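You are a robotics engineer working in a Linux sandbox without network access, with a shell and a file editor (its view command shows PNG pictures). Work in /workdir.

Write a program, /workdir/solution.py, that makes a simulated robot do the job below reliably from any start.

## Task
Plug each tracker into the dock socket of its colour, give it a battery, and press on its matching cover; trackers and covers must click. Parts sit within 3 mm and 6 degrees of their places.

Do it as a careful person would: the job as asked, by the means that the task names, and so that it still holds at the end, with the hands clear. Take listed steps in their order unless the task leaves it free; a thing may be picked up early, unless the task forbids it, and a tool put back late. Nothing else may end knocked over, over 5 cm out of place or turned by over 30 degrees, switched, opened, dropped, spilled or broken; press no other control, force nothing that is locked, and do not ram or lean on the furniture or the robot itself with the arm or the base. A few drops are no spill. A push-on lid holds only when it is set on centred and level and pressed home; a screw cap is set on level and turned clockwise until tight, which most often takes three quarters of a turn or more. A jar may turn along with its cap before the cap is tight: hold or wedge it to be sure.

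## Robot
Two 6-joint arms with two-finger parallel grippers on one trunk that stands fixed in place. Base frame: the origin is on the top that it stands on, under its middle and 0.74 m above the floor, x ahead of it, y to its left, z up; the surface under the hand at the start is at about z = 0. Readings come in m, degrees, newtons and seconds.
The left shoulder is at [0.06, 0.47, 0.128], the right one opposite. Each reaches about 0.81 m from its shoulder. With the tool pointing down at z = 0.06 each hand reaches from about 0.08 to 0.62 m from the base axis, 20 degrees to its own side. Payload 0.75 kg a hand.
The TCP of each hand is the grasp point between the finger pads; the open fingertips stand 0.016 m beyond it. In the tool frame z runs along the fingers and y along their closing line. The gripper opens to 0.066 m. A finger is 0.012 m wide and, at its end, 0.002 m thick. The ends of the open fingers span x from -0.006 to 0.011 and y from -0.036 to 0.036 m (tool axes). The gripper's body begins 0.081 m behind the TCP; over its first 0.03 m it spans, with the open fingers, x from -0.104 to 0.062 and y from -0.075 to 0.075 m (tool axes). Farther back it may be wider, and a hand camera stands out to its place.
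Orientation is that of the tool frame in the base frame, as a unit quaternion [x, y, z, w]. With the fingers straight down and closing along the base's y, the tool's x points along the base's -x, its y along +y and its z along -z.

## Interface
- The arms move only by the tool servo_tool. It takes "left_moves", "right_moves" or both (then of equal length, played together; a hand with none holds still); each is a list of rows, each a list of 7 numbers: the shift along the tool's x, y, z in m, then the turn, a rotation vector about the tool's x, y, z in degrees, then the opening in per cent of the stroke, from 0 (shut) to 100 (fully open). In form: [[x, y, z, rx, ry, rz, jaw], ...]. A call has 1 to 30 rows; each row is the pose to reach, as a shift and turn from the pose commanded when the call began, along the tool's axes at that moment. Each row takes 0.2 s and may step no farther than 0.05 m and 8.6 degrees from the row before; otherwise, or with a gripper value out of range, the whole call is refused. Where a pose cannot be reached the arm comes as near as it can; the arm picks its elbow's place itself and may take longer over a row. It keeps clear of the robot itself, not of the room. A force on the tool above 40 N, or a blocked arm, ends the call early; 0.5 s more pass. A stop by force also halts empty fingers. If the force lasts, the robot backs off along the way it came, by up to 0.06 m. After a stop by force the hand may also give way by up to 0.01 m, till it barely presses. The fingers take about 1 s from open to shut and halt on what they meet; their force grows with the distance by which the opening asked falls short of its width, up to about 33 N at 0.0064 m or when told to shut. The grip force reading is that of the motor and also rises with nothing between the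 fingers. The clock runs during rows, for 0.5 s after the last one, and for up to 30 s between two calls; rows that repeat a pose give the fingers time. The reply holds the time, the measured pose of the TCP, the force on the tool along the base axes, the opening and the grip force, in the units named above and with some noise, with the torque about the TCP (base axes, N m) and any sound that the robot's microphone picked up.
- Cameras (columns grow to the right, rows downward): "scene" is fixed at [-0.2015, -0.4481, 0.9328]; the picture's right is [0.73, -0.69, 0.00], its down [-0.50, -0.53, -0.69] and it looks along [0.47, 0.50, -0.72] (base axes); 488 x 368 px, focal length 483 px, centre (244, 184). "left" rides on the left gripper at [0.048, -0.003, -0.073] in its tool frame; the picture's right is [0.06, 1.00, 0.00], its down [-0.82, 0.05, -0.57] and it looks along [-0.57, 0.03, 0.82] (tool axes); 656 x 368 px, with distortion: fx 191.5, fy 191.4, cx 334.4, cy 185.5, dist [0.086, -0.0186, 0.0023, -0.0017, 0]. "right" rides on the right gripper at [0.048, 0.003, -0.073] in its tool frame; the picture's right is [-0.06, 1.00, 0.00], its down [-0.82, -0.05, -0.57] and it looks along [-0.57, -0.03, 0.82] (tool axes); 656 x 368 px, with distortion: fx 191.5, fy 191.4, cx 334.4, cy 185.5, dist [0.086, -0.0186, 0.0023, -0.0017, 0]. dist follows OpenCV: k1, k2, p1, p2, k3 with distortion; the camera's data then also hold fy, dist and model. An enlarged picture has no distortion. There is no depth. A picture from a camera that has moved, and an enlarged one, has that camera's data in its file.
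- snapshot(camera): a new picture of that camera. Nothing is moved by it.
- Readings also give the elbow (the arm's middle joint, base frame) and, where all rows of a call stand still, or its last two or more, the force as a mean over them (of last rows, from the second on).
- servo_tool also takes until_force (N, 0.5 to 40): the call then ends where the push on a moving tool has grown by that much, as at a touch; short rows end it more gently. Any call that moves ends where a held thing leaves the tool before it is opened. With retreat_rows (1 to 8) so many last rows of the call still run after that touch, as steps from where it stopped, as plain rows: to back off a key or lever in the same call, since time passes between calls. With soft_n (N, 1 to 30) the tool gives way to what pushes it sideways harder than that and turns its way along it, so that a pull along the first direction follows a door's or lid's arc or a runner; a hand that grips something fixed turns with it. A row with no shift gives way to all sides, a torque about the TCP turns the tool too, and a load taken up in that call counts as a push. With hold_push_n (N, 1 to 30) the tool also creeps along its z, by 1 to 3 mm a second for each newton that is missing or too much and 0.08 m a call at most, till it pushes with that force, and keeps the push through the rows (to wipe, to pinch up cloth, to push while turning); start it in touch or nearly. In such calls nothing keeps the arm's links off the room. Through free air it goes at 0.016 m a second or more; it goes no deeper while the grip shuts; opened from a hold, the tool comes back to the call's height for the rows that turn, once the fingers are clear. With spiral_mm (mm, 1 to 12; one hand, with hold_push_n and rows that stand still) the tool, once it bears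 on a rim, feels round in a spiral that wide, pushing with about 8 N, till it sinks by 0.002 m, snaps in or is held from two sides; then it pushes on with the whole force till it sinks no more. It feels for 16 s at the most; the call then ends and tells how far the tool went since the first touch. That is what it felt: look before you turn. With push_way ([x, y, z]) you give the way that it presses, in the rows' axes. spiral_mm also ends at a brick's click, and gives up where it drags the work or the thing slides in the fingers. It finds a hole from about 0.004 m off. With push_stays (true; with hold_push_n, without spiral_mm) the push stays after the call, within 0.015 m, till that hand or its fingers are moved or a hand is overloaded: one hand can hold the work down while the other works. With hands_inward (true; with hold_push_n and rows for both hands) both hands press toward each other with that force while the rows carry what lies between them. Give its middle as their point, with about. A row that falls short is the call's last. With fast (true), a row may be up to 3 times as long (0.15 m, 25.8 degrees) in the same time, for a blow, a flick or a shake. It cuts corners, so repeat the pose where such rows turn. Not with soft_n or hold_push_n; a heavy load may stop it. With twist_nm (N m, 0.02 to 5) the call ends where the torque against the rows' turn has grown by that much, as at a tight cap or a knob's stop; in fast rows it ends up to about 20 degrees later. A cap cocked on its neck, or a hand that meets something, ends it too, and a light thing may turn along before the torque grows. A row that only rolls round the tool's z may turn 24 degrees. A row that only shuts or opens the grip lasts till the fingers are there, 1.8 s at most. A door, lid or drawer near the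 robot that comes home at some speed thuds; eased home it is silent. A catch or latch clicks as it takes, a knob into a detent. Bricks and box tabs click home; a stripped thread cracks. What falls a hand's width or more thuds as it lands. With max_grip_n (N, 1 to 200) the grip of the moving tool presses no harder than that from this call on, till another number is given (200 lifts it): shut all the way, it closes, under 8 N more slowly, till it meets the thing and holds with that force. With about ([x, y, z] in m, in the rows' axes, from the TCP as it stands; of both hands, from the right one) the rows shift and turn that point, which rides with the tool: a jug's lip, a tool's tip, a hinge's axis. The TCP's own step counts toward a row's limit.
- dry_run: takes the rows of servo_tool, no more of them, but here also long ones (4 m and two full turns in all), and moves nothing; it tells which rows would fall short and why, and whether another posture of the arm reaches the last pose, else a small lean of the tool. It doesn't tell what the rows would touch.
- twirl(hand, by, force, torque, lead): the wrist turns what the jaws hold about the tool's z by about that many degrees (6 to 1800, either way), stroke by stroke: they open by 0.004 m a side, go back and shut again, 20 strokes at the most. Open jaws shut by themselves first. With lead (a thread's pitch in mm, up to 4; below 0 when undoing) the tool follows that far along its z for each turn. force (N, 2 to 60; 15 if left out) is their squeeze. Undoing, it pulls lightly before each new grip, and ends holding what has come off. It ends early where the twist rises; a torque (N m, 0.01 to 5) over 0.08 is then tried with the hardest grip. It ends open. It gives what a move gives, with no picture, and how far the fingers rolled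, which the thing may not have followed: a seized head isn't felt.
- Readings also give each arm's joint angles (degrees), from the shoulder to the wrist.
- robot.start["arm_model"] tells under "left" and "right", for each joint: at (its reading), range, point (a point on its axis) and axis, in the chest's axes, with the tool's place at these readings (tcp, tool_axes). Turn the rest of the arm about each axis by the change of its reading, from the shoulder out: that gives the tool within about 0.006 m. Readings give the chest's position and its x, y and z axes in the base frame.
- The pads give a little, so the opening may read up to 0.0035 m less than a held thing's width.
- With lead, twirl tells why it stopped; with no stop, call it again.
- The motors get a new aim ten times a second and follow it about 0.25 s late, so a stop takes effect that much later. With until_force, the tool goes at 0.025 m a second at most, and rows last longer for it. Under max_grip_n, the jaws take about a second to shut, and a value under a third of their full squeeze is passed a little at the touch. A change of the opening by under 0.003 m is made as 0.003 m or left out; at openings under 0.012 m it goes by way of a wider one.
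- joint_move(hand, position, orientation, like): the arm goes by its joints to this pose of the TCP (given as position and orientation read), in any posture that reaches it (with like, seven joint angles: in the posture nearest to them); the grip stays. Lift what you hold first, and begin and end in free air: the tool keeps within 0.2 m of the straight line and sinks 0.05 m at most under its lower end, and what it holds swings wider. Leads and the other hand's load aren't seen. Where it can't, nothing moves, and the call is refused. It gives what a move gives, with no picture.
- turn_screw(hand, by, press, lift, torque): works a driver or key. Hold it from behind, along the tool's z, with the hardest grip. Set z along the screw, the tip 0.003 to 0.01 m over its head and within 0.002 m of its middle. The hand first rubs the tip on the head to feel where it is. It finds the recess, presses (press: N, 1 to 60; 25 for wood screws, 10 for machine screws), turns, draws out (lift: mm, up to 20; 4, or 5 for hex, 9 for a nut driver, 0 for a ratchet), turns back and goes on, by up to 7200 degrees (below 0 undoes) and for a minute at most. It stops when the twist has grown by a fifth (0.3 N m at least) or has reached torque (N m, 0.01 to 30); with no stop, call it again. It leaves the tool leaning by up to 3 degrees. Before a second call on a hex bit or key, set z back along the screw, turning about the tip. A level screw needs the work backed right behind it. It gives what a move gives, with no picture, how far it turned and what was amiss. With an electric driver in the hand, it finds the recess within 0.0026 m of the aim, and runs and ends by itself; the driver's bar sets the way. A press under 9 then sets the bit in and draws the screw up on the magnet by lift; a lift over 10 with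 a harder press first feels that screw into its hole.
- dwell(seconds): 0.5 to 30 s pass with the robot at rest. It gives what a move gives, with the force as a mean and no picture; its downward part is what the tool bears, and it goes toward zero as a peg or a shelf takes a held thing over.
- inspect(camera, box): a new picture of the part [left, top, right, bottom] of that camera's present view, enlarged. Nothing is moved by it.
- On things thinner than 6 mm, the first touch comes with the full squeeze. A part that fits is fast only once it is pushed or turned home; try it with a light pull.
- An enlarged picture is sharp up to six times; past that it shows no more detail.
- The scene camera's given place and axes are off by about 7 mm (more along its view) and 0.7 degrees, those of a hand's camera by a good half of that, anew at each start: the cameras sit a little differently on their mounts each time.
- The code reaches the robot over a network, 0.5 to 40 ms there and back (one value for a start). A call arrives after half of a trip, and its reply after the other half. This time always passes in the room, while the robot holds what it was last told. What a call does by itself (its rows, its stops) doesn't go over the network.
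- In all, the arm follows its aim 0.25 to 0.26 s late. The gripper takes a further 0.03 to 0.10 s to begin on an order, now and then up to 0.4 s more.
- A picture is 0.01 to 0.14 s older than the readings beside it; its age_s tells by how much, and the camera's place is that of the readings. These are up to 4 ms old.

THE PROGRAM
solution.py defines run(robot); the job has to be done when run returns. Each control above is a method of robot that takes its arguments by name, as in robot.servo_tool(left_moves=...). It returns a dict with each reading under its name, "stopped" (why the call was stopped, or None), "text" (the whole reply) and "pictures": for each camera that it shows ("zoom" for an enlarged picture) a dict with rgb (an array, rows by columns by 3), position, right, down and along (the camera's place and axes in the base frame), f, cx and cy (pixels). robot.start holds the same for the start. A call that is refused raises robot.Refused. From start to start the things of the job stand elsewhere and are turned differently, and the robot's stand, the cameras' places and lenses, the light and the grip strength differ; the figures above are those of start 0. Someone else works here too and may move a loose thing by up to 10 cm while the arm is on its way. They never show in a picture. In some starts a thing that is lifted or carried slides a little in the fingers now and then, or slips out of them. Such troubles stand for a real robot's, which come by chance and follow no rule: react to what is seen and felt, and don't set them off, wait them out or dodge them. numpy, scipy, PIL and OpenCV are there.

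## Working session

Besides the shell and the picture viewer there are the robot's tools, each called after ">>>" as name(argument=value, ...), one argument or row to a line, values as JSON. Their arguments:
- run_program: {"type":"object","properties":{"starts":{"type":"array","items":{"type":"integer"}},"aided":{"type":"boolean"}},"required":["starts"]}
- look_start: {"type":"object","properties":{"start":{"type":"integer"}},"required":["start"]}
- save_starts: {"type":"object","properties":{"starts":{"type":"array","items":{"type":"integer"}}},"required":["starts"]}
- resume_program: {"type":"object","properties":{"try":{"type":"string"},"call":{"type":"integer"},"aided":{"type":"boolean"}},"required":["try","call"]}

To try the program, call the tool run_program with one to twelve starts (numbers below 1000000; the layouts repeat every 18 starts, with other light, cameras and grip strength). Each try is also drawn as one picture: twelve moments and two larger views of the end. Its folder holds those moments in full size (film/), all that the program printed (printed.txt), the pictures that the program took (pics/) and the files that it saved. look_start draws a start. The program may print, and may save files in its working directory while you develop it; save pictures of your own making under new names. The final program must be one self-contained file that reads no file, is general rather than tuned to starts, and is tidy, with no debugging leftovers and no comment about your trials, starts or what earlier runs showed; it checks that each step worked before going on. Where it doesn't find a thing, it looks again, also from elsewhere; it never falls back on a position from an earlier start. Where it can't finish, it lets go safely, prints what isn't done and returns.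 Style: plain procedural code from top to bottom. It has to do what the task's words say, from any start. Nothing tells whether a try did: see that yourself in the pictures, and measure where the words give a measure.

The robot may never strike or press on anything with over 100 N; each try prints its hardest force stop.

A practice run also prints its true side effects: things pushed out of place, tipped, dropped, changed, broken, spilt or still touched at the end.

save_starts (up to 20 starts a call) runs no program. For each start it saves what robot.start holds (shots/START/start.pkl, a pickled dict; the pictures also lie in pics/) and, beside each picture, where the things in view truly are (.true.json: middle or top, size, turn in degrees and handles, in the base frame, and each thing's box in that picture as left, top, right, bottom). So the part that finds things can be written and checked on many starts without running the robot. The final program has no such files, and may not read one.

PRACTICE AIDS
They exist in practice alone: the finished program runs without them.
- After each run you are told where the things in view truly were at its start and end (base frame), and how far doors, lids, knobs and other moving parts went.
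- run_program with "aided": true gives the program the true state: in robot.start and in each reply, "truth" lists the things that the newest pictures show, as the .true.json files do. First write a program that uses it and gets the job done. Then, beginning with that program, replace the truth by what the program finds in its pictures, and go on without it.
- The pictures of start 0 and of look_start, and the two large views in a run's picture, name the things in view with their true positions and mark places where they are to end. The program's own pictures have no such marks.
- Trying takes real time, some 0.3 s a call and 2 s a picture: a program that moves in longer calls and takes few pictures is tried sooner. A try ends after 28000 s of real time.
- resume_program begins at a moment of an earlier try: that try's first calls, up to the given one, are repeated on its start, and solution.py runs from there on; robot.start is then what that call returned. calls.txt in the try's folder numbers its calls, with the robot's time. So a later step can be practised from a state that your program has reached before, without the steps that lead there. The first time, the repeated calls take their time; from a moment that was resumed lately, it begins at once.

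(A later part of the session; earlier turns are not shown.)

```bash
cd /workdir && cat src/g_find.py src/h_plan.py
```

```text
# ---------------------------------------------------------------- finding things

def fixtures():
    return [(WORLD["dock"], dock_solids(WORLD["sockets"]))] + [(prop["T"], prop["solids"]) for prop in WORLD["props"]]


def bodies(without=None):
    """Everything that is known to be there, as poses and solids."""
    return fixtures() + [(part["T"], solids_of(part)) for part in WORLD["parts"] + WORLD["fitted"] if part is not without]


def expected(view, things, rays):
    """The paints that these things show along the rays, and how far away they are."""
    things = list(things) + view["fingers"]
    which, _, depth = first_hit(things, view["T"][:3, 3], rays)
    return np.array([s["paint"] for _, solids in things for s in solids] + ["table"])[which], depth


def on_table(points):
    return (points[..., 0] > -0.02) & (points[..., 0] < 0.7) & (np.abs(points[..., 1]) < 0.6)


def measure_tint(view):
    """The gains that take a camera's colour cast out, judged by the table."""
    rgb = view["rgb"][::4, ::4].reshape(-1, 3) + 6.0
    rgb = rgb[(likeness(rgb - 6.0, "table") > 0.2) & (rgb[:, 1] > 70)]
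    if len(rgb) < 500:
        return np.ones(3)
    return np.exp(np.clip(np.median(np.log(rgb[:, 1:2] / rgb), axis=0) - [0.18, 0, 0.145], -0.12, 0.12))


def find_props(views):
    """Finds the leaflet and the holders as pale patches where no picture shows the table."""
    cell = 0.004
    xs, ys = np.arange(0.0, 0.76, cell), np.arange(-0.62, 0.62, cell)
    cells = np.stack(np.meshgrid(xs, ys, [0.0], indexing="ij"), -1)[:, :, 0]
    table, pale = np.zeros((2, len(xs), len(ys)), np.float32)
    for view in views:
        pixels, rays = project(view, cells), (cells - view["T"][:3, 3]).reshape(-1, 3)
        seen = (expected(view, fixtures()[:1], rays)[0] == "table") & (-rays[:, 2] > 0.45 * np.linalg.norm(rays, axis=1))
        seen = seen.reshape(table.shape) & inside(view, pixels, 2)
        rgb = colours_at(view, pixels)
        table, pale = np.maximum(table, seen * likeness(rgb, "table")), np.maximum(pale, seen * likeness(rgb, "grey"))
    props = []
    for solids in prop_solids():
        half = solids[0]["corners"].max(0)[:2]
        span = np.arange(-int(length(half) / cell) - 5, int(length(half) / cell) + 6) * cell
        window, best = np.stack(np.meshgrid(span, span, indexing="ij"), -1), (0.7, None)
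        for yaw in range(-180, 0, 3):
            beyond = (np.abs(window @ turn([0, 0, yaw])[:2, :2]) - half).max(-1)
            body, ring = (beyond < 0).astype(np.float32), ((beyond > 0) & (beyond < 0.02)).astype(np.float32)
            score = cv2.filter2D(pale * (1 - table) - 2 * table, -1, body / body.sum(), borderType=cv2.BORDER_CONSTANT)
            score += cv2.filter2D(table, -1, ring / ring.sum(), borderType=cv2.BORDER_CONSTANT)
            if score.max() > best[0]:
                best = score.max(), pose(cells.reshape(-1, 3)[score.argmax()], turn([0, 0, yaw]))
        if best[1] is not None:
            slack = ((0.01, 0.01, 0.0002), (0.05, 0.05, 3.0))
            fits = [fit(view, best[1], solids, fixtures()[:1], 0.01, slack) for view in views]
            T, agree, count = max(fits, key=lambda f: f[1] ** 2 * f[2])
            props.append({"T": T if agree > 0.4 else best[1], "solids": solids})
            log("prop", T[:2, 3].round(3), turn_of(T)[2].round(), round(best[0], 2), round(agree, 2), count)  #D
            pale[(np.abs(apply(inverse(best[1]), cells)[..., :2]) < half + 0.01).all(-1)] = 0
    return props


def strangers(view):
    """Places and colours of coloured patches that nothing known explains."""
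    found, eye = [], view["T"][:3, 3]
    screens = [(prop["T"], prop["solids"]) for prop in WORLD["props"] if prop["solids"][0]["corners"][:, 2].max() > 0.1]
    screens += [(arm["held"]["T"], [block(32, 21, -18, 38, "hidden")]) for arm in ARMS.values() if arm["held"]]
    for colour in COLOURS + ("yellow",):
        pixels = np.argwhere(likeness(view["rgb"], colour) > 0.5)[:, ::-1]
        ground = on_level(view, pixels, 0.02)
        pixels, ground = pixels[on_table(ground)], ground[on_table(ground)]
        for shift in np.array([(0, 0, 0), (1, 0, 1), (-1, 0, 1), (0, 1, -1), (0, -1, -1)]) * 0.004:
            fresh = ~np.isin(expected(view, bodies(), ground + shift - eye)[0], (colour, "hidden", "slot"))
            fresh &= first_hit(screens, eye, ground + shift - eye)[0] < 0
            pixels, ground = pixels[fresh], ground[fresh]
        mask = np.zeros(view["rgb"].shape[:2], np.uint8)
        mask[pixels[:, 1], pixels[:, 0]] = 1
        _, _, stats, middles = cv2.connectedComponentsWithStats(mask)
        for area, middle in zip(stats[1:, cv2.CC_STAT_AREA], middles[1:]):
            ray = rays_of(view, middle)
            depth = min(first_hit(fixtures(), eye, ray[None])[2][0], -eye[2] / ray[2])
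            if area > 6 and area * (depth / view["f"]) ** 2 > (0.006 if colour == "yellow" else 0.011) ** 2:
                found.append((eye + ray * (depth + 0.02 / ray[2]), colour))
    return found


def evidence(view, point, colour, cell, without):
    """Rays round a point, and for each of a part's paints how much better it fits there than what is known."""
    eye = view["T"][:3, 3]
    distance = length(point - eye)
    axes = swing(UP, (point - eye) / distance)
    steps = np.arange(-round(0.06 / cell), round(0.06 / cell) + 1) * cell / distance
    rays = np.stack(np.meshgrid(steps, steps, [1.0]), -1)[:, :, 0] @ axes.T
    pixels = project(view, eye + rays)
    rgb = colours_at(view, pixels)
    paints, depth = (x.reshape(rays.shape[:2]) for x in expected(view, bodies(without), rays.reshape(-1, 3)))
    seen = inside(view, pixels) & (depth > distance - 0.012) & (paints != "hidden")
    shows = {paint: likeness(rgb, paint) for paint in (colour, "dark", "light", "shell")}
    known = 1 - shows[colour] - likeness(rgb, "plain")
    shows["slot"], shows["shell"] = shows["dark"] + shows[colour], shows["shell"] * (1 - 0.15 * known)
    for paint in set(paints.ravel()) - {"table", "hidden"}:
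        shown = shows[paint] if paint in shows else likeness(rgb, "plain" if paint == "grey" else paint)
        known = np.where(paints == paint, shown, known)
    gains = {paint: ((shown * (4 if paint == "light" else 1) - known) * seen).astype(np.float32) for paint, shown in shows.items()}
    gains["shell"] = np.minimum(gains["shell"], 0.3)
    return {"eye": eye, "rays": rays, "seen": seen, "depth": depth, "shows": shows, "gains": gains}


def drawn(T, solids, eye, rays, screen=np.inf):
    """The paints that a model shows along the rays, where it is nearer than the screen."""
    which, _, depth = (x.reshape(rays.shape[:2]) for x in first_hit([(T, solids)], eye, rays.reshape(-1, 3)))
    return np.array([s["paint"] for s in solids] + [""])[np.where(depth < screen, which, -1)]


def weigh(view, part, guess, found, others, **options):
    """Fits a part to a picture; tells how much it explains there and whether that can be trusted."""
    solids = solids_of(part)
    T, agree, _ = fit(view, guess, solids, others, **options)
    paints = drawn(T, solids, found["eye"], found["rays"], found["depth"] + 0.002)
    masks = {paint: (paints == paint) & found["seen"] for paint in found["gains"]}
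    area = max(sum(mask.sum() for mask in masks.values()), 1)
    gain = sum(found["gains"][paint][mask].sum() for paint, mask in masks.items())
    right = sum(found["shows"][paint][mask].sum() for paint, mask in masks.items()) / area
    return {"kind": part["kind"], "colour": part["colour"], "T": T, "merit": gain * (1 + 0.2 * agree), "agree": agree,
            "right": right, "visible": area / max((paints != "").sum(), 1), "sound": gain > 0.1 * area and right > 0.75 and agree > 0.4}


def rest_poses(coarse, point, colour):
    """The best matches among all the ways in which a part of this colour can rest near a point."""
    rays, eye, matches = coarse["rays"][12:-12, 12:-12], coarse["eye"], []
    level = max(point[2] + 0.1 - first_hit(fixtures(), point + UP * 0.1, -UP[None])[2][0], 0.0)
    for kind in ("battery",) if colour == "yellow" else ("tracker", "cover"):
        for up in [(0, 0, 1), (0, 0, -1), (0, 1, 0), (1, 0, 0)] + [(0, -1, 0), (-1, 0, 0)] * (kind == "tracker"):
            lying, turns = resting(kind, up), []
            height = level + middle_of({"kind": kind, "colour": colour, "T": lying})[2] - eye[2]
            place = (point - eye) * height / (point - eye)[2]
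            for yaw in range(0, 180 if kind != "tracker" and up[2] else 360, 15):
                T = pose([*(eye + place)[:2], level], turn([0, 0, yaw])) @ lying
                paints = drawn(T, part_solids(kind, colour), eye, rays)
                score = sum(cv2.matchTemplate(gain, (paints == paint).astype(np.float32), cv2.TM_CCORR)
                            for paint, gain in coarse["gains"].items() if (paints == paint).any())
                ray = coarse["rays"][tuple(np.add(np.unravel_index(score.argmax(), score.shape), len(rays) // 2))]
                turns.append((score.max(), {"kind": kind, "colour": colour, "T": shifted(T, ray * height / ray[2] - place)}))
            matches += sorted(turns, key=lambda match: -match[0])[:2]
    return [part for _, part in sorted(matches, key=lambda match: -match[0])[:7]]


def recognise(view, point, colour, known=None):
    """The part that best explains the picture round a point, or None; a known part there is kept in case of doubt."""
    coarse, fine = (evidence(view, point, colour, cell, known) for cell in (0.002, 0.001))
    others, guesses = bodies(known), rest_poses(coarse, point, colour) + ([known] if known else [])
    found = [weigh(view, guess, guess["T"], fine, others, reach=0.005, slack=((0.02, 0.02, 0.002), (0.5, 0.5, 15.0))) for guess in guesses]
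    for part in found:
        if known and part["kind"] == known["kind"]:
            if part["kind"] != "tracker" and apart(part["T"] @ spin(z=180), known["T"])[1] < 90:
                part["T"] = part["T"] @ spin(z=180)
            part["merit"] *= 1.06 if apart(part["T"], known["T"])[1] < 30 else 1.0
    best = max(found, key=lambda part: part["merit"])
    log("  recognise", brief(best), [round(p["merit"]) for p in found], err(best["T"], known["T"]).round(1) if known else "")  #D
    mark(view, best, others)  #D
    return best if best["sound"] and best["visible"] > 0.6 else None


# ---------------------------------------------------------------- keeping clear

def box_round(T, corners, margin=0.0):
    low, high = np.min(corners, axis=0), np.max(corners, axis=0)
    return T @ pose((low + high) / 2), (high - low) / 2 + margin


def obstacles(without=None):
    """Boxes round everything on the table, and the bounds of the work space."""
    boxes = [box_round(np.eye(4), [(-0.3, -0.035, 0), (0.025, 0.035, 0.6)]), box_round(np.eye(4), [(-0.06, -0.06, 0), (0.06, 0.06, 0.06)]),
             box_round(np.eye(4), [(0.71, -1, 0), (1, 1, 1)]), box_round(np.eye(4), [(-0.4, -1, 0), (-0.16, 1, 1)]),
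             box_round(np.eye(4), [(-1, 0.67, 0), (1, 1, 1)]), box_round(np.eye(4), [(-1, -1, 0), (1, -0.67, 1)])]
    if WORLD["dock"] is not None:
        boxes += [box_round(WORLD["dock"], [(-0.135, -0.05, -DOCK_TOP), (0.135, 0.05, 0)]),
                  box_round(WORLD["dock"], [(-0.158, -0.012, -DOCK_TOP), (0.158, 0.012, 0.006 - DOCK_TOP)])]
    for arm in ARMS.values():
        boxes += [box_round(pose(arm["shoulder"] * [1, 1, 0], turn([0, 0, a])), [(-0.1, -0.042, 0), (0.1, 0.042, 0.03)]) for a in (0, 45, 90, 135)]
        boxes.append(box_round(pose(arm["shoulder"] * [1, 1, 0]), [(-0.065, -0.065, 0), (0.065, 0.065, 0.17)]))
    for prop in WORLD["props"]:
        corners = prop["solids"][0]["corners"]
        low, top = corners[corners[:, 1].argmin()], corners[corners[:, 2].argmax()]
        if top[2] < 0.1:
            boxes.append(box_round(prop["T"], corners))
        else:
            face = prop["T"] @ pose(low * [0, 1, 0], swing(UP, (top - low) * [0, 1, 1]))
            boxes.append(box_round(face, [(low[0], 0, 0), (-low[0], 0.05, length((top - low)[1:]))], 0.004))
            boxes.append(box_round(prop["T"], corners * [1, 1, 0] + UP * 0.003))
    for part in WORLD["parts"] + WORLD["fitted"]:
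        if part is not without:
            boxes.append(box_round(part["T"], corners_of(part)))
    return boxes


def distance_to(boxes, points, radii=0.0):
    """The gap between balls and the nearest box."""
    gap = np.full(points.shape[:-1], 0.1)
    flat = points.reshape(-1, 3)
    low, high = flat.min(0) - 0.12, flat.max(0) + 0.12
    for T, half in boxes:
        span = np.abs(T[:3, :3]) @ half
        if (T[:3, 3] + span > low).all() and (T[:3, 3] - span < high).all():
            outside = np.abs((points - T[:3, 3]) @ T[:3, :3]) - half
            gap = np.minimum(gap, np.linalg.norm(np.maximum(outside, 0), axis=-1) + np.minimum(outside.max(-1), 0) - radii)
    return gap


def grid(low, high, step):
    axes = [np.linspace(a, b, 1 + int(np.ceil((b - a) / step))) for a, b in zip(low, high)]
    return np.stack(np.meshgrid(*axes), -1).reshape(-1, len(axes))


@functools.lru_cache
def hand_balls(width):
    """Balls (x, y, z, radius) that fill the hand, in the tool frame."""
    balls = []
    for finger in finger_solids(width)[::2]:
        tip, root = finger["corners"][:4], finger["corners"][4:]
        for share in (0, 0.12, 0.26, 0.42, 0.6, 0.8, 1):
            ring = tip + share * (root - tip)
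            balls += [(*p, 0) for p in (*ring, ring[2:].mean(0))]
    body = [((-26, -69, -105), (24, 69, -75)), ((-98, -17, -130), (-44, 17, -87)), ((42, -15, -104), (56, 15, -77))]
    body += [((-16, y - 10, -55), (14, y + 10, -55)) for y in (-width / MM / 2 - 20, width / MM / 2 + 20)]
    for low, high in body:
        balls += [(*p * MM, 0.012) for p in grid(low, high, 22)]
    return np.array(balls + [(0, 0, z, 0.045) for z in (-0.14, -0.17, -0.2)])


def clearance(hand, postures, width, boxes, held=None):
    """For each posture, how far the hand, the forearm and a held part stay from the boxes, and from the table."""
    arm, T = ARMS[hand], placed(hand, postures)
    balls = hand_balls(round(width, 3))
    wrist = len(balls) - 1
    if held is not None:
        corners = corners_of(held)
        points = apply(held["grip"], grid(corners.min(0), corners.max(0), 0.02))
        balls = np.vstack([balls, np.column_stack([points, np.zeros(len(points))])])
    points = balls[:, :3] @ np.swapaxes(T[:, :3, :3], 1, 2) + T[:, None, :3, 3]
    fore = (axis_turns(2, arm["sign"] * postures[:, 0]) @ axis_turns(1, postures[:, 1] + postures[:, 2]))[:, None, :, 2]
    points = np.concatenate([points, points[:, wrist, None] - fore * np.linspace(0.05, 0.3, 6)[:, None]], axis=1)
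    radii = np.concatenate([balls[:, 3], np.full(6, 0.04)])
    return distance_to(boxes, points, radii).min(1), (points[..., 2] - radii).min(1)


def strain(hand, q, margin=4.0):
    """The cost of postures: none in the middle of the joints' ranges, infinite at their ends."""
    low, high = ARMS[hand]["range"].T
    low = np.maximum(low, [-50, -50, 20, -110, 12, -175])
    high = np.minimum(high, [125, 70, 165, 110, 126, 175])
    room = np.minimum(q - low, high - q) / [2, 1, 1.5, 2, 1, 1]
    return np.where(room.min(-1) > margin, (np.maximum(14 - room, 0) ** 2).sum(-1) / 100, np.inf)


def tucked(q):
    return np.array([q[0], -26, 118, 0, 88, q[5]])


def route(hand, start, goal):
    """Joint angles through which the arm gets to the goal clear of everything, or None."""
    arm = ARMS[hand]
    boxes = obstacles(arm["held"])

    def gaps(*stops):
        dense = np.vstack([stops[0]] + [joint_path(hand, a, b, 0.02) for a, b in zip(stops, stops[1:])])
        return np.minimum(*clearance(hand, dense, max(arm["width"], arm["jaw"] * 0.00066), boxes, arm["held"]))

    def exits(q):
        raised = [q + [0, -a, b, 0, a - b, 0] for a, b in ((6, 0), (12, 0), (20, 8), (30, 22))]
        raised = [np.minimum(p, arm["range"][:, 1] - 5) for p in raised]
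        ways = [[p] for p in raised] + [[raised[1], tucked(q)], [raised[0], tucked(q)], [tucked(q)]]
        return [([], 1.0)] + [(stops, leeway(gaps(q, *stops), 0)) for stops in ways]

    def leeway(gap, *ends):
        return 1.0 if gap.min() > max(gap[list(ends)].min() - 0.003, -0.008) else gap.min()

    def detour(pair):
        (out, _), (back, _) = pair
        return sum(start[1] - q[1] for q in out) + sum(goal[1] - q[1] for q in back) + 100 * (max(len(out), len(back)) > 1)

    pairs, middles = sorted(itertools.product(exits(start), exits(goal)), key=detour), {}
    for need in (0.035, 0.02, 0.008, 0.0):
        for number, ((out, room_out), (back, room_back)) in enumerate(pairs):
            if min(room_out, room_back) > min(need, 0.02):
                if number not in middles:
                    gap = gaps(([start] + out)[-1], ([goal] + back)[-1])
                    middles[number] = leeway(gap, 0, -1) if len(gap) < 4 else gap.min()
                if middles[number] > need:
                    return out + back[::-1] + [goal]
    return None


def travel(robot, hand, goal):
    """Takes the arm to these joint angles; tells whether it got there."""
    stops, home = route(hand, angles(hand), goal), tucked(np.zeros(6))
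    if stops is None:
        legs = route(hand, angles(hand), home), route(hand, home, goal)
        stops = legs[0] + legs[1] if all(legs) else None
    if stops is None:
        log("  NO ROUTE", hand, angles(hand).round(), goal.round())  #D
        return False
    path = []
    for a, b in zip([angles(hand)] + stops, stops):
        path += list(joint_path(hand, a, b)) + [b]
    return not command(robot, hand, path[:-1], rest=2)["stopped"]


# ---------------------------------------------------------------- planning the moves of a part

TIP = np.array([0.0033, 0.0, 0.016])
HOVER = 0.05


@functools.lru_cache
def grasps_of(kind):
    """Tool poses in a part's frame, each with the part's width between the fingers and a fee for a poor hold."""
    corners, body = corners_of({"kind": kind, "colour": None}), part_solids(kind, None)[0]["corners"]
    found = []
    for closing, side, quarter, angle in itertools.product(range(3), (1, -1), range(4), (-40, -30, -20, -10, 0, 10, 20, 30, 40, 45)):
        y = side * np.eye(3)[closing]
        z = turn(y * (90 * quarter + angle)) @ np.eye(3)[closing - 1]
        R = np.column_stack([np.cross(y, z), y, z])
        middle = body.mean(0)
        middle[closing] = (corners[:, closing].min() + corners[:, closing].max()) / 2
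        skin = (np.ptp(body, axis=0) / 2 / np.maximum(np.abs(z), 1e-6)).min()
        depth = min(skin + 0.004, 0.018)
        if kind == "battery":
            depth = 0.016 if z[2] < -0.85 else min(skin + 0.0025 * np.cos(np.radians(2 * angle)), 0.018)
        for deep, fee in [(depth, 0.0)] + [(0.008, 1.0)] * bool(abs(angle) <= 20 and depth > 0.01):
            tip = middle + z * (deep - skin)
            found.append((pose(tip - R @ TIP, R), np.ptp(corners[:, closing]), fee + (0.0, 0.2, 0.8)[closing]))
    return [np.array(column) for column in zip(*found)]


def best_opening(hand, T, width, boxes):
    """The opening with which the fingers go down to this pose best, and their clearance."""
    column = posture(hand, np.array([shifted(T, UP * z) for z in (0, 0.4 * HOVER, HOVER)]))
    for spare in (0.016, 0.011, 0.007):
        gap = clearance(hand, column, min(width + spare, 0.066), boxes)[0].min()
        if gap > 0.003:
            break
    return min(width + spare, 0.066), gap - (0.016 - spare) / 4


def free_spots(boxes):
    """Well spread places on the table with room round them."""
    points = grid((0.12, -0.42, 0.01), (0.5, 0.42, 0.01), 0.02)
    room = np.minimum(distance_to(boxes, points), 0.085)
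    spots = []
    for k in np.argsort(np.abs(points[:, 1]) * 0.01 - room):
        if room[k] > 0.042 and all(length(points[k, :2] - p[:2]) > 0.05 for p, _ in spots):
            spots.append((points[k] * [1, 1, 0], (0.085 - room[k]) * 15))
    return spots


def plan(part, goals, holder=None, direct=True):
    """The cheapest way for a part to one of its goals, by way of places on the table if need be.

    Gives the cost and the first move: the hand, the grasp, its width, where the part goes and the goal's number.
    With a holder, the part is in that hand already.
    """
    boxes = obstacles(part)
    grasps, widths, holds = grasps_of(part["kind"])
    in_hand = len(grasps)
    if holder:
        grasps = np.concatenate([grasps, [inverse(part["grip"])]])
        widths, holds = np.append(widths, part["width"]), np.append(holds, 0)
    ups = {(0, 0, 1), up_axis(part["T"])} | ({(0, 1, 0)} if up_axis(part["T"]) == (0, 0, -1) else set())
    places, fees = list(goals) + [part["T"]], [0.0] * (len(goals) + 1)
    for (point, fee), up in itertools.product(free_spots(boxes), ups):
        lying = resting(part["kind"], up)
        places += [pose(point, turn([0, 0, yaw])) @ lying for yaw in range(0, 360, 30)]
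        fees += [2.5 + fee] * 12
    places, fees, start = np.array(places), np.array(fees), len(goals)

    lean = np.degrees(np.arccos(np.clip(-places[:, 2, :3] @ grasps[:, :3, 2].T, -1, 1)))
    askew = np.abs(places[:, 2, :3] @ grasps[:, :3, 1].T)
    usable = (lean < 56) & (askew < 0.45)
    usable[:start] &= lean[:start] < np.where(np.arange(len(grasps)) == in_hand, 33, 25)
    price = (lean / 45) ** 2 + holds
    price[:start] += (lean[:start] / 14) ** 2 + (2.0 if part["kind"] == "battery" else 0.3) * np.abs(grasps[:, 1, 1])
    cost = np.full((len(places), 2, len(grasps)), np.inf)
    balls = hand_balls(0.066)
    for g in np.flatnonzero(usable.any(0)):
        lowest = (places[:, 2, :3] @ apply(grasps[g], balls[:, :3]).T - balls[:, 3]).min(1) + places[:, 2, 3]
        usable[:, g] &= lowest > 0.001
        price[:, g] += np.maximum(0.006 - lowest, 0) * 100
    i, g = np.nonzero(usable)
    for h, hand in enumerate(HANDS):
        low = places[i] @ grasps[g]
        high = pose(UP * HOVER) @ low
        margin = np.where(g == in_hand, 0.5, 4.0)
        cost[i, h, g] = price[i, g] + np.maximum(*(strain(hand, posture(hand, T), margin) for T in (low, high)))
    for hand, grasp in part.get("failed", []):
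        cost[start, HANDS.index(hand)] += 3.0 * (np.abs(grasps - grasp).max((1, 2)) < 0.4)
    checked = np.zeros(cost.shape, bool)
    if holder:
        checked[start] = True
        cost[start], cost[:, 1 - HANDS.index(holder), in_hand] = np.inf, np.inf
        cost[start, HANDS.index(holder), in_hand] = 0
        cost[:start, :, in_hand] = 0.4 * cost[:start, :, in_hand] if direct else np.inf

    for _ in range(400):
        value = np.where(np.arange(len(places)) < start, 0.0, np.inf)
        for _ in range(4):
            onward = cost + (value + fees)[:, None, None]
            onward[start] = np.inf
            through = cost + onward.min(0)
            value[start:] = through.reshape(len(places), -1).min(1)[start:]
        if not np.isfinite(value[start]):
            return None
        steps, here = [], start
        while here >= start and len(steps) < 8:
            h, g = np.unravel_index(through[here].argmin(), through[here].shape)
            steps += [(here, h, g), (int(onward[:, h, g].argmin()), h, g)]
            here = steps[-1][0]
        fresh = [step for step in steps if not checked[step]]
        if not fresh:
            target, h, g = steps[1]
            return {"cost": value[start], "hand": HANDS[h], "grasp": grasps[g], "width": widths[g],
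                    "target": places[target], "goal": target if target < start else None, "steps": steps}
        for i, h, g in fresh:
            gap = best_opening(HANDS[h], shifted(places[i], UP * 0.01 * (i < start)) @ grasps[g], widths[g], boxes)[1]
            gap += 0.007 if g == in_hand and i < start else 0.0
            cost[i, h, g] += np.inf if gap < (-0.005 if i == start else 0.002) else (max(0.0, 0.014 - gap) / 0.008) ** 2
            checked[i, h, g] = True
    return None
```

```bash
cd /workdir && cat src/i_survey.py src/j_handle.py src/k_main.py
```

```text
# ---------------------------------------------------------------- getting to know the table

def stow(robot, hand):
    """Folds an arm away over its own side of the table."""
    goal = tucked(np.zeros(6))
    return np.abs(angles(hand) - goal).max() < 8 or travel(robot, hand, goal)


def visit(robot, hand, T):
    """Takes one hand to a pose while the other keeps out of the way."""
    goal = posture(hand, T)
    return np.isfinite(strain(hand, goal, 0.0)) and stow(robot, HANDS[hand == "left"]) and travel(robot, hand, goal)


def lookouts(hand):
    """Tool poses high over the hand's half of the table; the first three show all of it."""
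    side = np.sign(ARMS[hand]["shoulder"][1])
    places = ((0.29, 0.12, -90), (0.30, 0.30, -90), (0.31, 0.48, -90), (0.15, 0.2, 0), (0.38, 0.2, -180), (0.38, 0.36, 0), (0.27, 0.3, 90))
    return [aimed([x, y * side, 0.27], 0, 0, 0, roll * side) for x, y, roll in places]


def set_up(robot):
    """Measures the cameras' colours and mounts, finds the dock and calibrates both arms on it."""
    mounts, sightings = {}, []
    for hand in HANDS:
        best = (ARMS[hand]["mount"], 0.0)
        for number, T in enumerate(lookouts(hand)):
            if visit(robot, hand, T):
                view = look(robot, hand)
                ARMS[hand]["tint"] = ARMS[hand]["tint"] * measure_tint(view)
                if WORLD["dock"] is None:
                    WORLD["dock"], WORLD["sockets"] = find_dock(view) or (None, {})
                best = max(best, measure_mount(robot, hand), key=lambda found: found[1])
                log("mount", hand, err(best[0], ARMS[hand]["camera"]).round(1), round(best[1], 2), ARMS[hand]["tint"], WORLD["dock"] is not None)  #D
                if best[1] > 0.93 - 0.08 * number and WORLD["dock"] is not None:
                    break
        mounts[hand] = ARMS[hand]["mount"] = best[0]
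    if WORLD["dock"] is None:
        return False
    for hand in HANDS:
        for T in dock_views(hand):
            if visit(robot, hand, T):
                view = look(robot, hand, apply(WORLD["dock"], grid((-0.12, -0.03, 0), (0.12, 0.03, 0), 1)), 0.03)
                seen = sight_dock(view)
                if seen is not None:
                    sightings.append((hand, view, *seen))
                    calibrate(sightings, mounts)
                log("dock view", hand, seen is not None and round(calibrate(sightings, mounts), 2))  #D
    return all(sum(sighting[0] == hand for sighting in sightings) >= 2 for hand in HANDS)


def forget(part):
    WORLD["parts"] = [other for other in WORLD["parts"] if other is not part]


def notice(robot, hand, near=None):
    """Looks round from where the hand is and takes in the parts that are new there; tells whether there were any."""
    view = look(robot, hand) if near is None else look(robot, hand, near[None], 0.11)
    eye, news = view["T"][:3, 3], []
    for point, colour in strangers(view):
        steep = (eye - point)[2] > 0.5 * length(eye - point)
        if steep and not any(part["colour"] == colour and length(middle_of(part) - point) < 0.03 for part in news):
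            loose = [part for part in WORLD["parts"] if part["colour"] == colour and part is not ARMS[hand]["held"]]
            known = next((part for part in loose if length(middle_of(part) - point) < 0.035), None)
            found = recognise(look(robot, hand, point[None], 0.06), point, colour, known)
            if found:
                forget(known)
                WORLD["parts"].append(found)
                news.append(found)
    return bool(news)


def loose_parts(kind, colour=None):
    return [part for part in WORLD["parts"] if part["kind"] == kind and (kind == "battery" or part["colour"] == colour)]


def search(robot, enough):
    """Goes from lookout to lookout until enough has been found."""
    for numbers, hand in itertools.product((range(3), range(3, 7)), HANDS):
        for number in numbers:
            if enough():
                return True
            if visit(robot, hand, lookouts(hand)[number]):
                notice(robot, hand)
    return enough()


def survey(robot):
    """Finds the leaflet, the holders and the parts."""
    views = []
    for numbers in (range(3), range(3, 7)):
        if len(WORLD["props"]) < len(prop_solids()):
            for hand, number in itertools.product(HANDS, numbers):
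                if visit(robot, hand, lookouts(hand)[number]):
                    views.append(look(robot, hand))
            WORLD["props"] = find_props(views)
    search(robot, lambda: len(loose_parts("battery")) >= 3
           and all(loose_parts(kind, colour) for kind in ("tracker", "cover") for colour in COLOURS))


# ---------------------------------------------------------------- taking and setting down

def rise(robot, hand, height=HOVER):
    return glide(robot, hand, shifted(tool(hand), UP * height), 0.012)


def let_go(robot, hand):
    """Opens the fingers no wider than there is room for, and lifts them clear."""
    arm = ARMS[hand]
    part, arm["held"] = arm["held"], None
    grip(robot, hand, best_opening(hand, tool(hand), part["width"], obstacles(part))[0])
    rise(robot, hand)


def still_held(robot, hand):
    """Tells whether the part is still between the fingers; if not, looks where it has fallen."""
    arm = ARMS[hand]
    if arm["held"] and arm["width"] < arm["held"]["width"] - 0.006:
        log("  LOST", arm["width"], tool(hand)[:3, 3])  #D
        forget(arm["held"])
        arm["held"] = None
        rise(robot, hand, max(0.2 - tool(hand)[2, 3], 0.02))
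        grip(robot, hand, 0.066)
        notice(robot, hand)
    return arm["held"] is not None


def measure_grip(robot, hand, also=()):
    """Finds how the part sits in the fingers, where it may have slid or swung; gives the picture."""
    part = ARMS[hand]["held"]
    view = look(robot, hand, np.vstack([apply(part["T"], corners_of(part)), *also]), 0.014)
    hand_pose, others = view["tool"], bodies(part)
    guess = hand_pose @ part["grip"]
    found = evidence(view, middle_of(part), part["colour"], 0.001, part)
    options = {"reach": 0.004, "slack": ((0.01, 0.002, 0.01), (2.0, 20.0, 2.0)), "axes": hand_pose[:3, :3]}
    best = weigh(view, part, guess, found, others, **options)
    if best["agree"] < 0.75 or best["right"] < 0.9 or apart(best["T"], guess)[0] > 0.002:
        best["merit"] *= 1.04
        for angle, sag in itertools.product((0, -15, 15, -32, 32), (0.0, 0.005, 0.01)):
            swung = hand_pose @ pose(TIP) @ spin(y=angle) @ pose(-TIP) @ part["grip"]
            other = weigh(view, part, shifted(swung, -UP * sag), found, others, **options)
            best = max(best, other, key=lambda trial: trial["merit"] * (1 + 0.5 * trial["agree"]))
    log("  grip", brief(best), err(inverse(hand_pose) @ best["T"], part["grip"]).round(1), ARMS[hand]["width"])  #D
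    mark(view, best, others)  #D
    part["grip"], part["T"] = inverse(hand_pose) @ best["T"], best["T"]
    return view


def confirm(robot, hand, part):
    """Looks whether a part lies as it was thought to, with nothing new beside it, and takes its exact pose."""
    point = middle_of(part)
    found = recognise(look(robot, hand, point[None], 0.05), point, part["colour"], part)
    if not found:
        forget(part)
        rise(robot, hand, 0.08)
        notice(robot, hand)
        return False
    way, angle = apart(found["T"], part["T"])
    same = found["kind"] == part["kind"] and way < 0.012 and angle < 10
    part["kind"], part["T"] = found["kind"], found["T"]
    return not notice(robot, hand, point) and same


def pick(robot, part, move):
    """Takes a part as planned; tells whether the hand has it."""
    hand, grasp = move["hand"], move["grasp"]
    arm = ARMS[hand]
    arm["jaw"] = best_opening(hand, part["T"] @ grasp, move["width"], obstacles(part))[0] / 0.00066
    if not visit(robot, hand, shifted(part["T"] @ grasp, UP * HOVER)):
        part.setdefault("failed", []).append((hand, grasp))
        return False
    if not confirm(robot, hand, part):
        return False
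    glide(robot, hand, shifted(part["T"] @ grasp, UP * 0.028), 0.01)
    settle(robot, hand, shifted(part["T"] @ grasp, UP * 0.022), TIP, 0.002)
    view = look(robot, hand, apply(part["T"], corners_of(part)), 0.02)
    seen = weigh(view, part, part["T"], evidence(view, middle_of(part), part["colour"], 0.001, part), bodies(part),
                 reach=0.003, slack=((0.01, 0.01, 0.004), (0.7, 0.7, 5.0)))
    log("  close", brief(seen), err(seen["T"], part["T"]).round(1))  #D
    mark(view, seen, bodies(part))  #D
    if seen["right"] < 0.6:
        rise(robot, hand, 0.03)
        return False
    part["T"] = seen["T"]
    for height in (0.012, 0.004, 0.0, 0.0, 0.0):
        miss = apply(part["T"] @ grasp, TIP) + UP * height - apply(tool(hand), TIP)
        log("    down", (miss * 1000).round(1), arm["force"])  #D
        if height == 0 and miss[2] > -0.0012 or nudge(robot, hand, miss)["stopped"]:
            break
    if apply(tool(hand), TIP)[2] < apply(part["T"] @ grasp, TIP)[2] + 0.004:
        grip(robot, hand, 0)
    if not -0.004 < arm["width"] - move["width"] < 0.003 or arm["jaw"] > 0:
        log("  BAD GRASP", arm["width"], move["width"])  #D
        part.setdefault("failed", []).append((hand, grasp))
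        grip(robot, hand, max(arm["width"], move["width"]) + 0.008)
        rise(robot, hand)
        return False
    part["grip"], part["width"], arm["held"] = inverse(tool(hand)) @ part["T"], move["width"], part
    part["grip"][1, 3] = inverse(grasp)[1, 3]
    rise(robot, hand)
    return still_held(robot, hand)


def set_down(robot, hand, target):
    """Stands the held part on the table right under it."""
    part = ARMS[hand]["held"]
    glide(robot, hand, shifted(target, UP * 0.016) @ inverse(part["grip"]), 0.01)
    if still_held(robot, hand):
        measure_grip(robot, hand)
        settle(robot, hand, shifted(target, UP * 0.007) @ inverse(part["grip"]), part["grip"][:3, 3], 0.003)
        lower(robot, hand, 0.016)
    if still_held(robot, hand):
        part["T"] = pose([*part["T"][:2, 3], target[2, 3]], target[:3, :3])
        lying = part["T"]
        let_go(robot, hand)
        part["T"] = lying


# ---------------------------------------------------------------- fitting

def seen_seat(view, target, part):
    """The seat as this picture has it, from the edges of the dock and of what is fitted in it."""
    solids = dock_solids(WORLD["sockets"])
    for other in WORLD["fitted"]:
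        solids += [solid(*np.split(apply(inverse(WORLD["dock"]) @ other["T"], s["corners"]) / MM, 2), s["paint"]) for s in solids_of(other)]
    held = [(part["T"], solids_of(part))]
    dock, agree, count = fit(view, WORLD["dock"], solids, held, reach=0.003, slack=((0.003, 0.003, 0.0015), 0.3))
    log("  seat", err(dock @ inverse(WORLD["dock"]) @ target, target).round(1), round(agree, 2), count)  #D
    VIEWS[-1]["fits"].append((dock, solids, held))  #D
    return dock @ inverse(WORLD["dock"]) @ target if agree > 0.5 and count > 40 else target


def line_up(robot, hand, target):
    """Brings the held part just over the mouth of its seat; gives the seat as seen from there, or None."""
    part = ARMS[hand]["held"]
    over = UP * (ENTRY[part["kind"]] + 0.004)
    mouth = np.array([0, 0, corners_of(part)[:, 2].min()])
    glide(robot, hand, shifted(target, over + UP * 0.01) @ inverse(part["grip"]), 0.01)
    for look_number in range(3):
        if not still_held(robot, hand):
            return None
        view = measure_grip(robot, hand, [apply(target, grid((-0.035, -0.03, 0), (0.035, 0.03, 0), 1))])
        seen = seen_seat(view, target, part)
        goal = shifted(seen, over)
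        miss, angle = apply(goal, mouth) - apply(part["T"], mouth), apart(goal, part["T"])[1]
        log("  miss", (miss * 1000).round(1), round(angle, 1))  #D
        if look_number and length(miss[:2]) < 0.0009 and abs(miss[2]) < 0.0025 and angle < 2:
            break
        if angle > 8 or not settle(robot, hand, goal @ inverse(part["grip"]), apply(part["grip"], mouth), 0.0006):
            return None
    return seen


def push_with_tips(robot, hand, part, target, limit, step):
    """Presses on the top of a part that stands in its seat, with the fingertips."""
    top = apply(target, [0, 0, corners_of(part)[:, 2].max()])
    grip(robot, hand, max(part["width"] - 0.012, 0))
    goal = shifted(tool(hand), top + UP * 0.011 - apply(tool(hand), TIP))
    glide(robot, hand, shifted(goal, UP * 0.008), 0.01)
    settle(robot, hand, goal, TIP, 0.001)
    lower(robot, hand, 0.014)
    press(robot, hand, 0.012, limit, step)
    rise(robot, hand, 0.035)


def seated(robot, hand, part, target):
    """Looks whether a part that was let go sits on its seat; takes the pose that it has."""
    view = look(robot, hand, apply(target, corners_of(part)), 0.03)
    part["T"] = target
    found = evidence(view, middle_of(part), part["colour"], 0.001, part)
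    tries = [weigh(view, part, shifted(target, UP * height), found, bodies(part), reach=0.003, slack=((0.002, 0.002, 0.006), 2.0))
             for height in (0.0, 0.005, 0.01)]
    best = max(tries, key=lambda trial: trial["merit"] * (1 + 0.5 * trial["agree"]))
    part["T"] = best["T"]
    log("  seated", brief(best), err(best["T"], target).round(1))  #D
    mark(view, best, bodies(part))  #D
    off = (best["T"] - target)[:3, 3]
    return best["right"] > 0.7 and best["agree"] > 0.3 and length(off[:2]) < 0.0035 and off[2] < 0.002 and apart(best["T"], target)[1] < 6


def entered(part, seen):
    return part["T"][2, 3] - seen[2, 3] < ENTRY[part["kind"]] - (0.0055 if part["kind"] == "battery" else 0.0035)


def tap_in(robot, hand, seen, spread):
    """Sets a battery down lightly on its slot, here and there, until it goes in."""
    part, free = ARMS[hand]["held"], (sag(hand), ARMS[hand]["force"][2])
    hover, drift = ARMS[hand]["aim"], np.zeros(3)
    for number in range(8):
        if number:
            aside = spread * np.sqrt(number / 7) * np.array([np.cos(2.4 * number), np.sin(2.4 * number), 0])
            if arrive(robot, hand, shifted(hover, aside + drift - UP * 0.007), 0.013)["stopped"]:
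                return
            drift += (0.3 * (seen[:3, 3] + aside - part["T"][:3, 3])) * [1, 1, 0]
        lower(robot, hand, part["T"][2, 3] - seen[2, 3] - 0.004, 0.0035, free)
        log("  tap", err(part["T"], seen).round(1))  #D
        if entered(part, seen):
            return


def insert(robot, hand, target):
    """Sets the held part into its seat and presses it home; tells whether it is fitted."""
    part = ARMS[hand]["held"]
    kind, clicks = part["kind"], WORLD["clicks"]
    for attempt in range(4):
        seen = line_up(robot, hand, target)
        if seen is None:
            break
        if kind == "battery" and (attempt + DEV["variant"]) % 2 == 0:
            tap_in(robot, hand, seen, 0.001 + 0.0004 * attempt)
        else:
            lower(robot, hand, part["T"][2, 3] - seen[2, 3] - 0.001, 0.004 if kind == "battery" else 0.006)
            log("  stands at", err(part["T"], seen).round(1))  #D
            if WORLD["clicks"] == clicks and not entered(part, seen):
                feel_in(robot, hand, 6 if kind == "battery" else 20)
                log("  felt to", err(part["T"], seen).round(1))  #D
        if WORLD["clicks"] > clicks or entered(part, seen):
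            break
        rise(robot, hand, 0.02)
    if seen is None or WORLD["clicks"] == clicks and not entered(part, seen):
        rise(robot, hand, 0.03)
        return False
    if kind != "battery" and WORLD["clicks"] == clicks:
        press(robot, hand, part["T"][2, 3] - seen[2, 3] + 0.004, 33)
    else:
        nudge(robot, hand, UP * 0.005)
    let_go(robot, hand)
    for step in (0.004, 0.01, 0.02):
        home = seated(robot, hand, part, target)
        if WORLD["clicks"] > clicks or home and kind == "battery":
            return True
        if length((part["T"] - target)[:2, 3]) > 0.003 or apart(part["T"], target)[1] > 8:
            return False
        push_with_tips(robot, hand, part, target, 12 if kind == "battery" else 60, step)
    return WORLD["clicks"] > clicks


def deliver(robot, hand, goals):
    """Carries the held part to a seat, or else to a place on its way there; gives the seat's number if it was fitted."""
    part = ARMS[hand]["held"]
    for attempt in range(6):
        if not still_held(robot, hand):
            return None
        measure_grip(robot, hand)
        move = plan(part, goals, hand, direct=attempt < 3)
        if move is None:
            break
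        log(" deliver", move["goal"], move["target"][:3, 3].round(3), round(move["cost"], 1))  #D
        hold = part["grip"]
        if not visit(robot, hand, shifted(move["target"], UP * HOVER) @ inverse(hold)) or not still_held(robot, hand):
            continue
        measure_grip(robot, hand)
        if apart(hold, part["grip"])[1] > 6:
            continue
        if move["goal"] is not None:
            checkpoint(robot, "insert", hand=hand, target=move["target"])  #D
            if insert(robot, hand, move["target"]):
                part["T"] = move["target"]
                return move["goal"]
        elif not notice(robot, hand, move["target"][:3, 3]):
            set_down(robot, hand, move["target"])
    if still_held(robot, hand):
        lower(robot, hand, 0.12)
        let_go(robot, hand)
    return None


# ---------------------------------------------------------------- the job

def install(robot, kind, colours):
    """Fits one part of this kind at one of these sockets; gives that socket's colour, or None."""
    sockets = [(colour, turned) for colour in colours for turned in ((0,) if kind == "tracker" else (0, 180))]
    goals = [seat(kind, colour) @ spin(z=turned) for colour, turned in sockets]
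    for _ in range(16):
        checkpoint(robot, kind)  #D
        if not search(robot, lambda: bool(loose_parts(kind, colours[0]))):
            return None
        near = [part for part in loose_parts(kind, colours[0]) if any(length((part["T"] - goal)[:2, 3]) < 0.04 for goal in goals)]
        moves = [(plan(part, goals), part) for part in near or loose_parts(kind, colours[0])]
        move, part = min(moves, key=lambda pair: pair[0]["cost"] if pair[0] else np.inf)
        if move is None:
            log("NO PLAN", kind, colours)  #D
            return None
        log("PICK", kind, part["colour"], move["hand"], part["T"][:2, 3].round(3), up_axis(part["T"]), "w", move["width"], "lean", np.degrees(np.arccos(-(part["T"] @ move["grasp"])[2, 2])).round(), "cost", round(move["cost"], 1), len(move["steps"]) // 2)  #D
        if pick(robot, part, move):
            number = deliver(robot, move["hand"], goals)
            if number is not None:
                forget(part)
                WORLD["fitted"].append(part)
                return sockets[number][0]
            if move["goal"] is not None:
                part.setdefault("failed", []).append((move["hand"], move["grasp"]))
    return None


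def run(robot):
    for hand in HANDS:
        ARMS[hand] = learn_arm(robot, hand)
    note(robot.start)
    done = {"tracker": [], "battery": [], "cover": []}
    WORLD["done"] = done  #D
    if set_up(robot):
        survey(robot)
        work(robot, done)
    for hand in HANDS:
        stow(robot, hand)
    missing = [f"{colour} {kind}" for kind in done for colour in COLOURS if colour not in done[kind]]
    print("Not done: " + ", ".join(missing) if missing else "All three trackers are plugged in, with battery and cover.")


def work(robot, done):
    for colour in COLOURS:
        if colour not in done["tracker"] and install(robot, "tracker", [colour]):
            done["tracker"].append(colour)
    for _ in COLOURS:
        empty = [colour for colour in done["tracker"] if colour not in done["battery"]]
        colour = install(robot, "battery", empty) if empty else None
        if colour:
            done["battery"].append(colour)
    for colour in done["battery"]:
        if colour not in done["cover"] and install(robot, "cover", [colour]):
            done["cover"].append(colour)
```

```bash
cd /workdir && cat exp/dbg.py tools/build.py tools/brief.sh tools/dev.py; cat /tmp/p.py; ls runs | tail -20; nproc
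```

```text
import pickle,time,sys,traceback
np.set_printoptions(precision=2,suppress=True,linewidth=250)
T0=time.time();VIEWS=[];LOG=open('log.txt','w');DEV={}
def log(*a):
    r=DEV.get('robot');print(f"[{r.n}/{len(VIEWS)-1}]",*a,file=LOG,flush=True)
def brief(p): return f"{p['kind'][:3]} {p['colour'][:2]} {(p['T'][:3,3]*1000).round()} up{up_axis(p['T'])} a{p['agree']:.2f} r{p['right']:.2f} v{p['visible']:.2f} m{p['merit']:.0f} {'ok' if p['sound'] else 'POOR'}"
def keep(view,hand):
    v=dict(view);v['rgb']=cv2.imencode('.jpg',np.clip(view['rgb']+0.5,0,255).astype(np.uint8),[1,97,cv2.IMWRITE_JPEG_SAMPLING_FACTOR,cv2.IMWRITE_JPEG_SAMPLING_FACTOR_444])[1];v['tag']=sys._getframe(2).f_code.co_name;v['hand']=hand;v['fits']=[]
    v['parts']=[dict(p) for p in WORLD['parts']];v['fitted']=[dict(p) for p in WORLD['fitted']];VIEWS.append(v)
def mark(view,p,others): VIEWS[-1]['fits'].append((p['T'],solids_of(p),others))
def dump(): pickle.dump({'views':VIEWS,'ARMS':ARMS,'WORLD':WORLD},open('state.pkl','wb'))
def err(A,B): return np.concatenate([(A[:3,3]-B[:3,3])*1000,turn_of(A[:3,:3]@B[:3,:3].T)])
class Rec:
    def __init__(s,robot,n=0): s.r=robot;s.n=n;s.start=robot.start;s.Refused=robot.Refused;DEV['robot']=s
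    def __getattr__(s,k):
        f=getattr(s.r,k)
        def g(**a):
            s.n+=1;r=f(**a);s.last=r
            if time.time()-T0>DEV.get('limit',3300): log('DEV LIMIT');raise SystemExit('dev limit')
            x=[l for l in r['text'].split('\n') if l.startswith(('heard','stopped'))]
            if x: log('!!',*[l[:70] for l in x])
            return r
        return g
def checkpoint(robot,name,**more):
    A={h:{**a,'lens':{**a['lens'],'rgb':np.zeros(a['lens']['rgb'].shape[:2]+(0,),np.uint8)}} for h,a in ARMS.items()}
    pickle.dump({'n':robot.n,'ARMS':A,'WORLD':WORLD,'name':name,**more},open(f'ck_{robot.n}.pkl','wb'))
def restore(robot):
    import base64,zlib
    d=pickle.loads(zlib.decompress(base64.b64decode(STATE)));ARMS.update(d['ARMS']);WORLD.update(d['WORLD']);robot.n=d['n'];return d
main=run
def resumed(robot):
    d=restore(robot);work(robot,WORLD['done'])
    for h in HANDS: stow(robot,h)
def run(robot):
    global T0
    robot=Rec(robot);t=T0=time.time();DEV['variant']=int(robot.start['pictures']['scene']['f']*1000)%2 if robot.start['pictures'].get('scene') else 0;log('variant',DEV['variant'])
    try: (resumed if 'STATE' in globals() else main)(robot)
    finally: log('real',round(time.time()-t),'cpu',round(time.process_time()));dump()
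"""build.py [exp files or ck_*.pkl ...] : concatenates src (+ exp) to solution.py; with no arguments the final file (no #D lines)"""
import glob,sys,base64,zlib,pickle
s=''.join(open(f).read() for f in sorted(glob.glob('/workdir/src/*.py')))
if len(sys.argv)==1: s=''.join(l for l in s.splitlines(True) if not l.rstrip().endswith('#D'))
for f in sys.argv[1:]:
    if f.endswith('.pkl'):
        d=pickle.load(open(glob.glob(f)[0],'rb'));print('call',d['n'],d['name'])
        s+='\n\nSTATE=%r\n'%base64.b64encode(zlib.compress(pickle.dumps(d)))
    else: s+='\n\n'+open(f).read()
open('/workdir/solution.py','w').write(s)
compile(s,'solution.py','exec');print(len(s.splitlines()),'lines')
#!/bin/bash
# brief.sh run [from to] : main events of a log
grep -v "settle\|  lower\|  down\|dock view\|recognise\|  close\|  seat \|  press" runs/$1*/log.txt | sed 's/  */ /g; s/\[ /[/g; s/ \]/]/g; s/\.049600000000000005/.05/; s/up(0, 0, 1) //' | awk -F'[[/]' -v a=${2:-0} -v b=${3:-99999} '$2>=a && $2<=b' | cut -c1-${4:-170}
import glob,pickle,numpy as np,cv2,sys
np.set_printoptions(precision=3,suppress=True,linewidth=200)
def load(ns,upto='zz'):
    ns.update(log=lambda *a:None,mark=lambda *a:None,keep=lambda *a:None,checkpoint=lambda *a,**k:None,VIEWS=[{'fits':[]}])
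    exec([l for l in open('/workdir/exp/dbg.py') if l.startswith('def err')][0],ns);exec([l for l in open('/workdir/exp/dbg.py') if l.startswith('def brief')][0],ns)
    for f in sorted(glob.glob('/workdir/src/*.py')):
        if f.split('/')[-1]<upto: exec(compile(open(f).read(),f,'exec'),ns)
def pics(run):
    L=pickle.load(open(f'/workdir/runs/{run}/log.pkl','rb'));o={}
    for tag,r,c in L:
        if isinstance(r.get('pictures'),dict) and r['pictures'] and tag not in('mv','jm','start','dw'):
            o[tag]=(list(r['pictures'].values())[0],c)
    return o
def state(run):
    d=pickle.load(open(glob.glob(f'/workdir/runs/{run}*/state.pkl')[0],'rb'))
    for v in d['views']: v['rgb']=(v['rgb'] if v['rgb'].ndim==3 else cv2.imdecode(v['rgb'],1))
    if len(d['views'])<120:
        for v in d['views']: v['rgb']=v['rgb'].astype(np.float32)
    return d
exec(open('/workdir/tools/dev.py').read());load(globals())
import time,cProfile,pstats
d=pickle.load(open('/workdir/runs/021_start5/ck_339.pkl','rb'));ARMS.update(d['ARMS']);WORLD.update(d['WORLD'])
goals=[seat('battery',c)@spin(z=t) for c in COLOURS for t in (0,180)]
pr=cProfile.Profile()
for p in WORLD['parts']:
    g=goals if p['kind']=='battery' else [seat('cover',p['colour'])@spin(z=t) for t in (0,180)]
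    t=time.time();pr.enable();m=plan(p,g);pr.disable();print(p['kind'],m['cost'],m['goal'],m['hand'],m['width'],len(m['steps']),round(time.time()-t,2))
    q=dict(p,grip=inverse(m['grasp']),width=m['width']);WORLD['parts']=[q if x is p else x for x in WORLD['parts']];m=plan(q,g,m['hand']);print('   held',m['cost'],m['goal'])
pstats.Stats(pr).sort_stats('tottime').print_stats(5)
S=state('021_start5');V=S['views']
for i in (103,104,105,106):
    v=V[i];v['rgb']=v['rgb'].astype(np.float32);WORLD['parts']=v['parts'];WORLD['fitted']=v['fitted'];print(v['tag'],v['rgb'].shape)
v=V[103];p=[p for p in v['parts'] if p['kind']=='battery' and length(p['T'][:2,3]-[0.32,-0.19])<0.02][0];WORLD['parts']=v['parts']
pr=cProfile.Profile();pr.enable();recognise(v,middle_of(p),'yellow',p);pr.disable();pstats.Stats(pr).sort_stats('cumtime').print_stats(10)
t=time.time();strangers(V[104]);print('strangers',time.time()-t)
016_start35
017_start19
017_start20
017_start28
017_start35
018_start0
019_start0
019_start2
019_start4
019_start5
020_start0
020_start5
021_start0
021_start1
021_start2
021_start3
021_start4
021_start5
021_start6
021_start7
2
```

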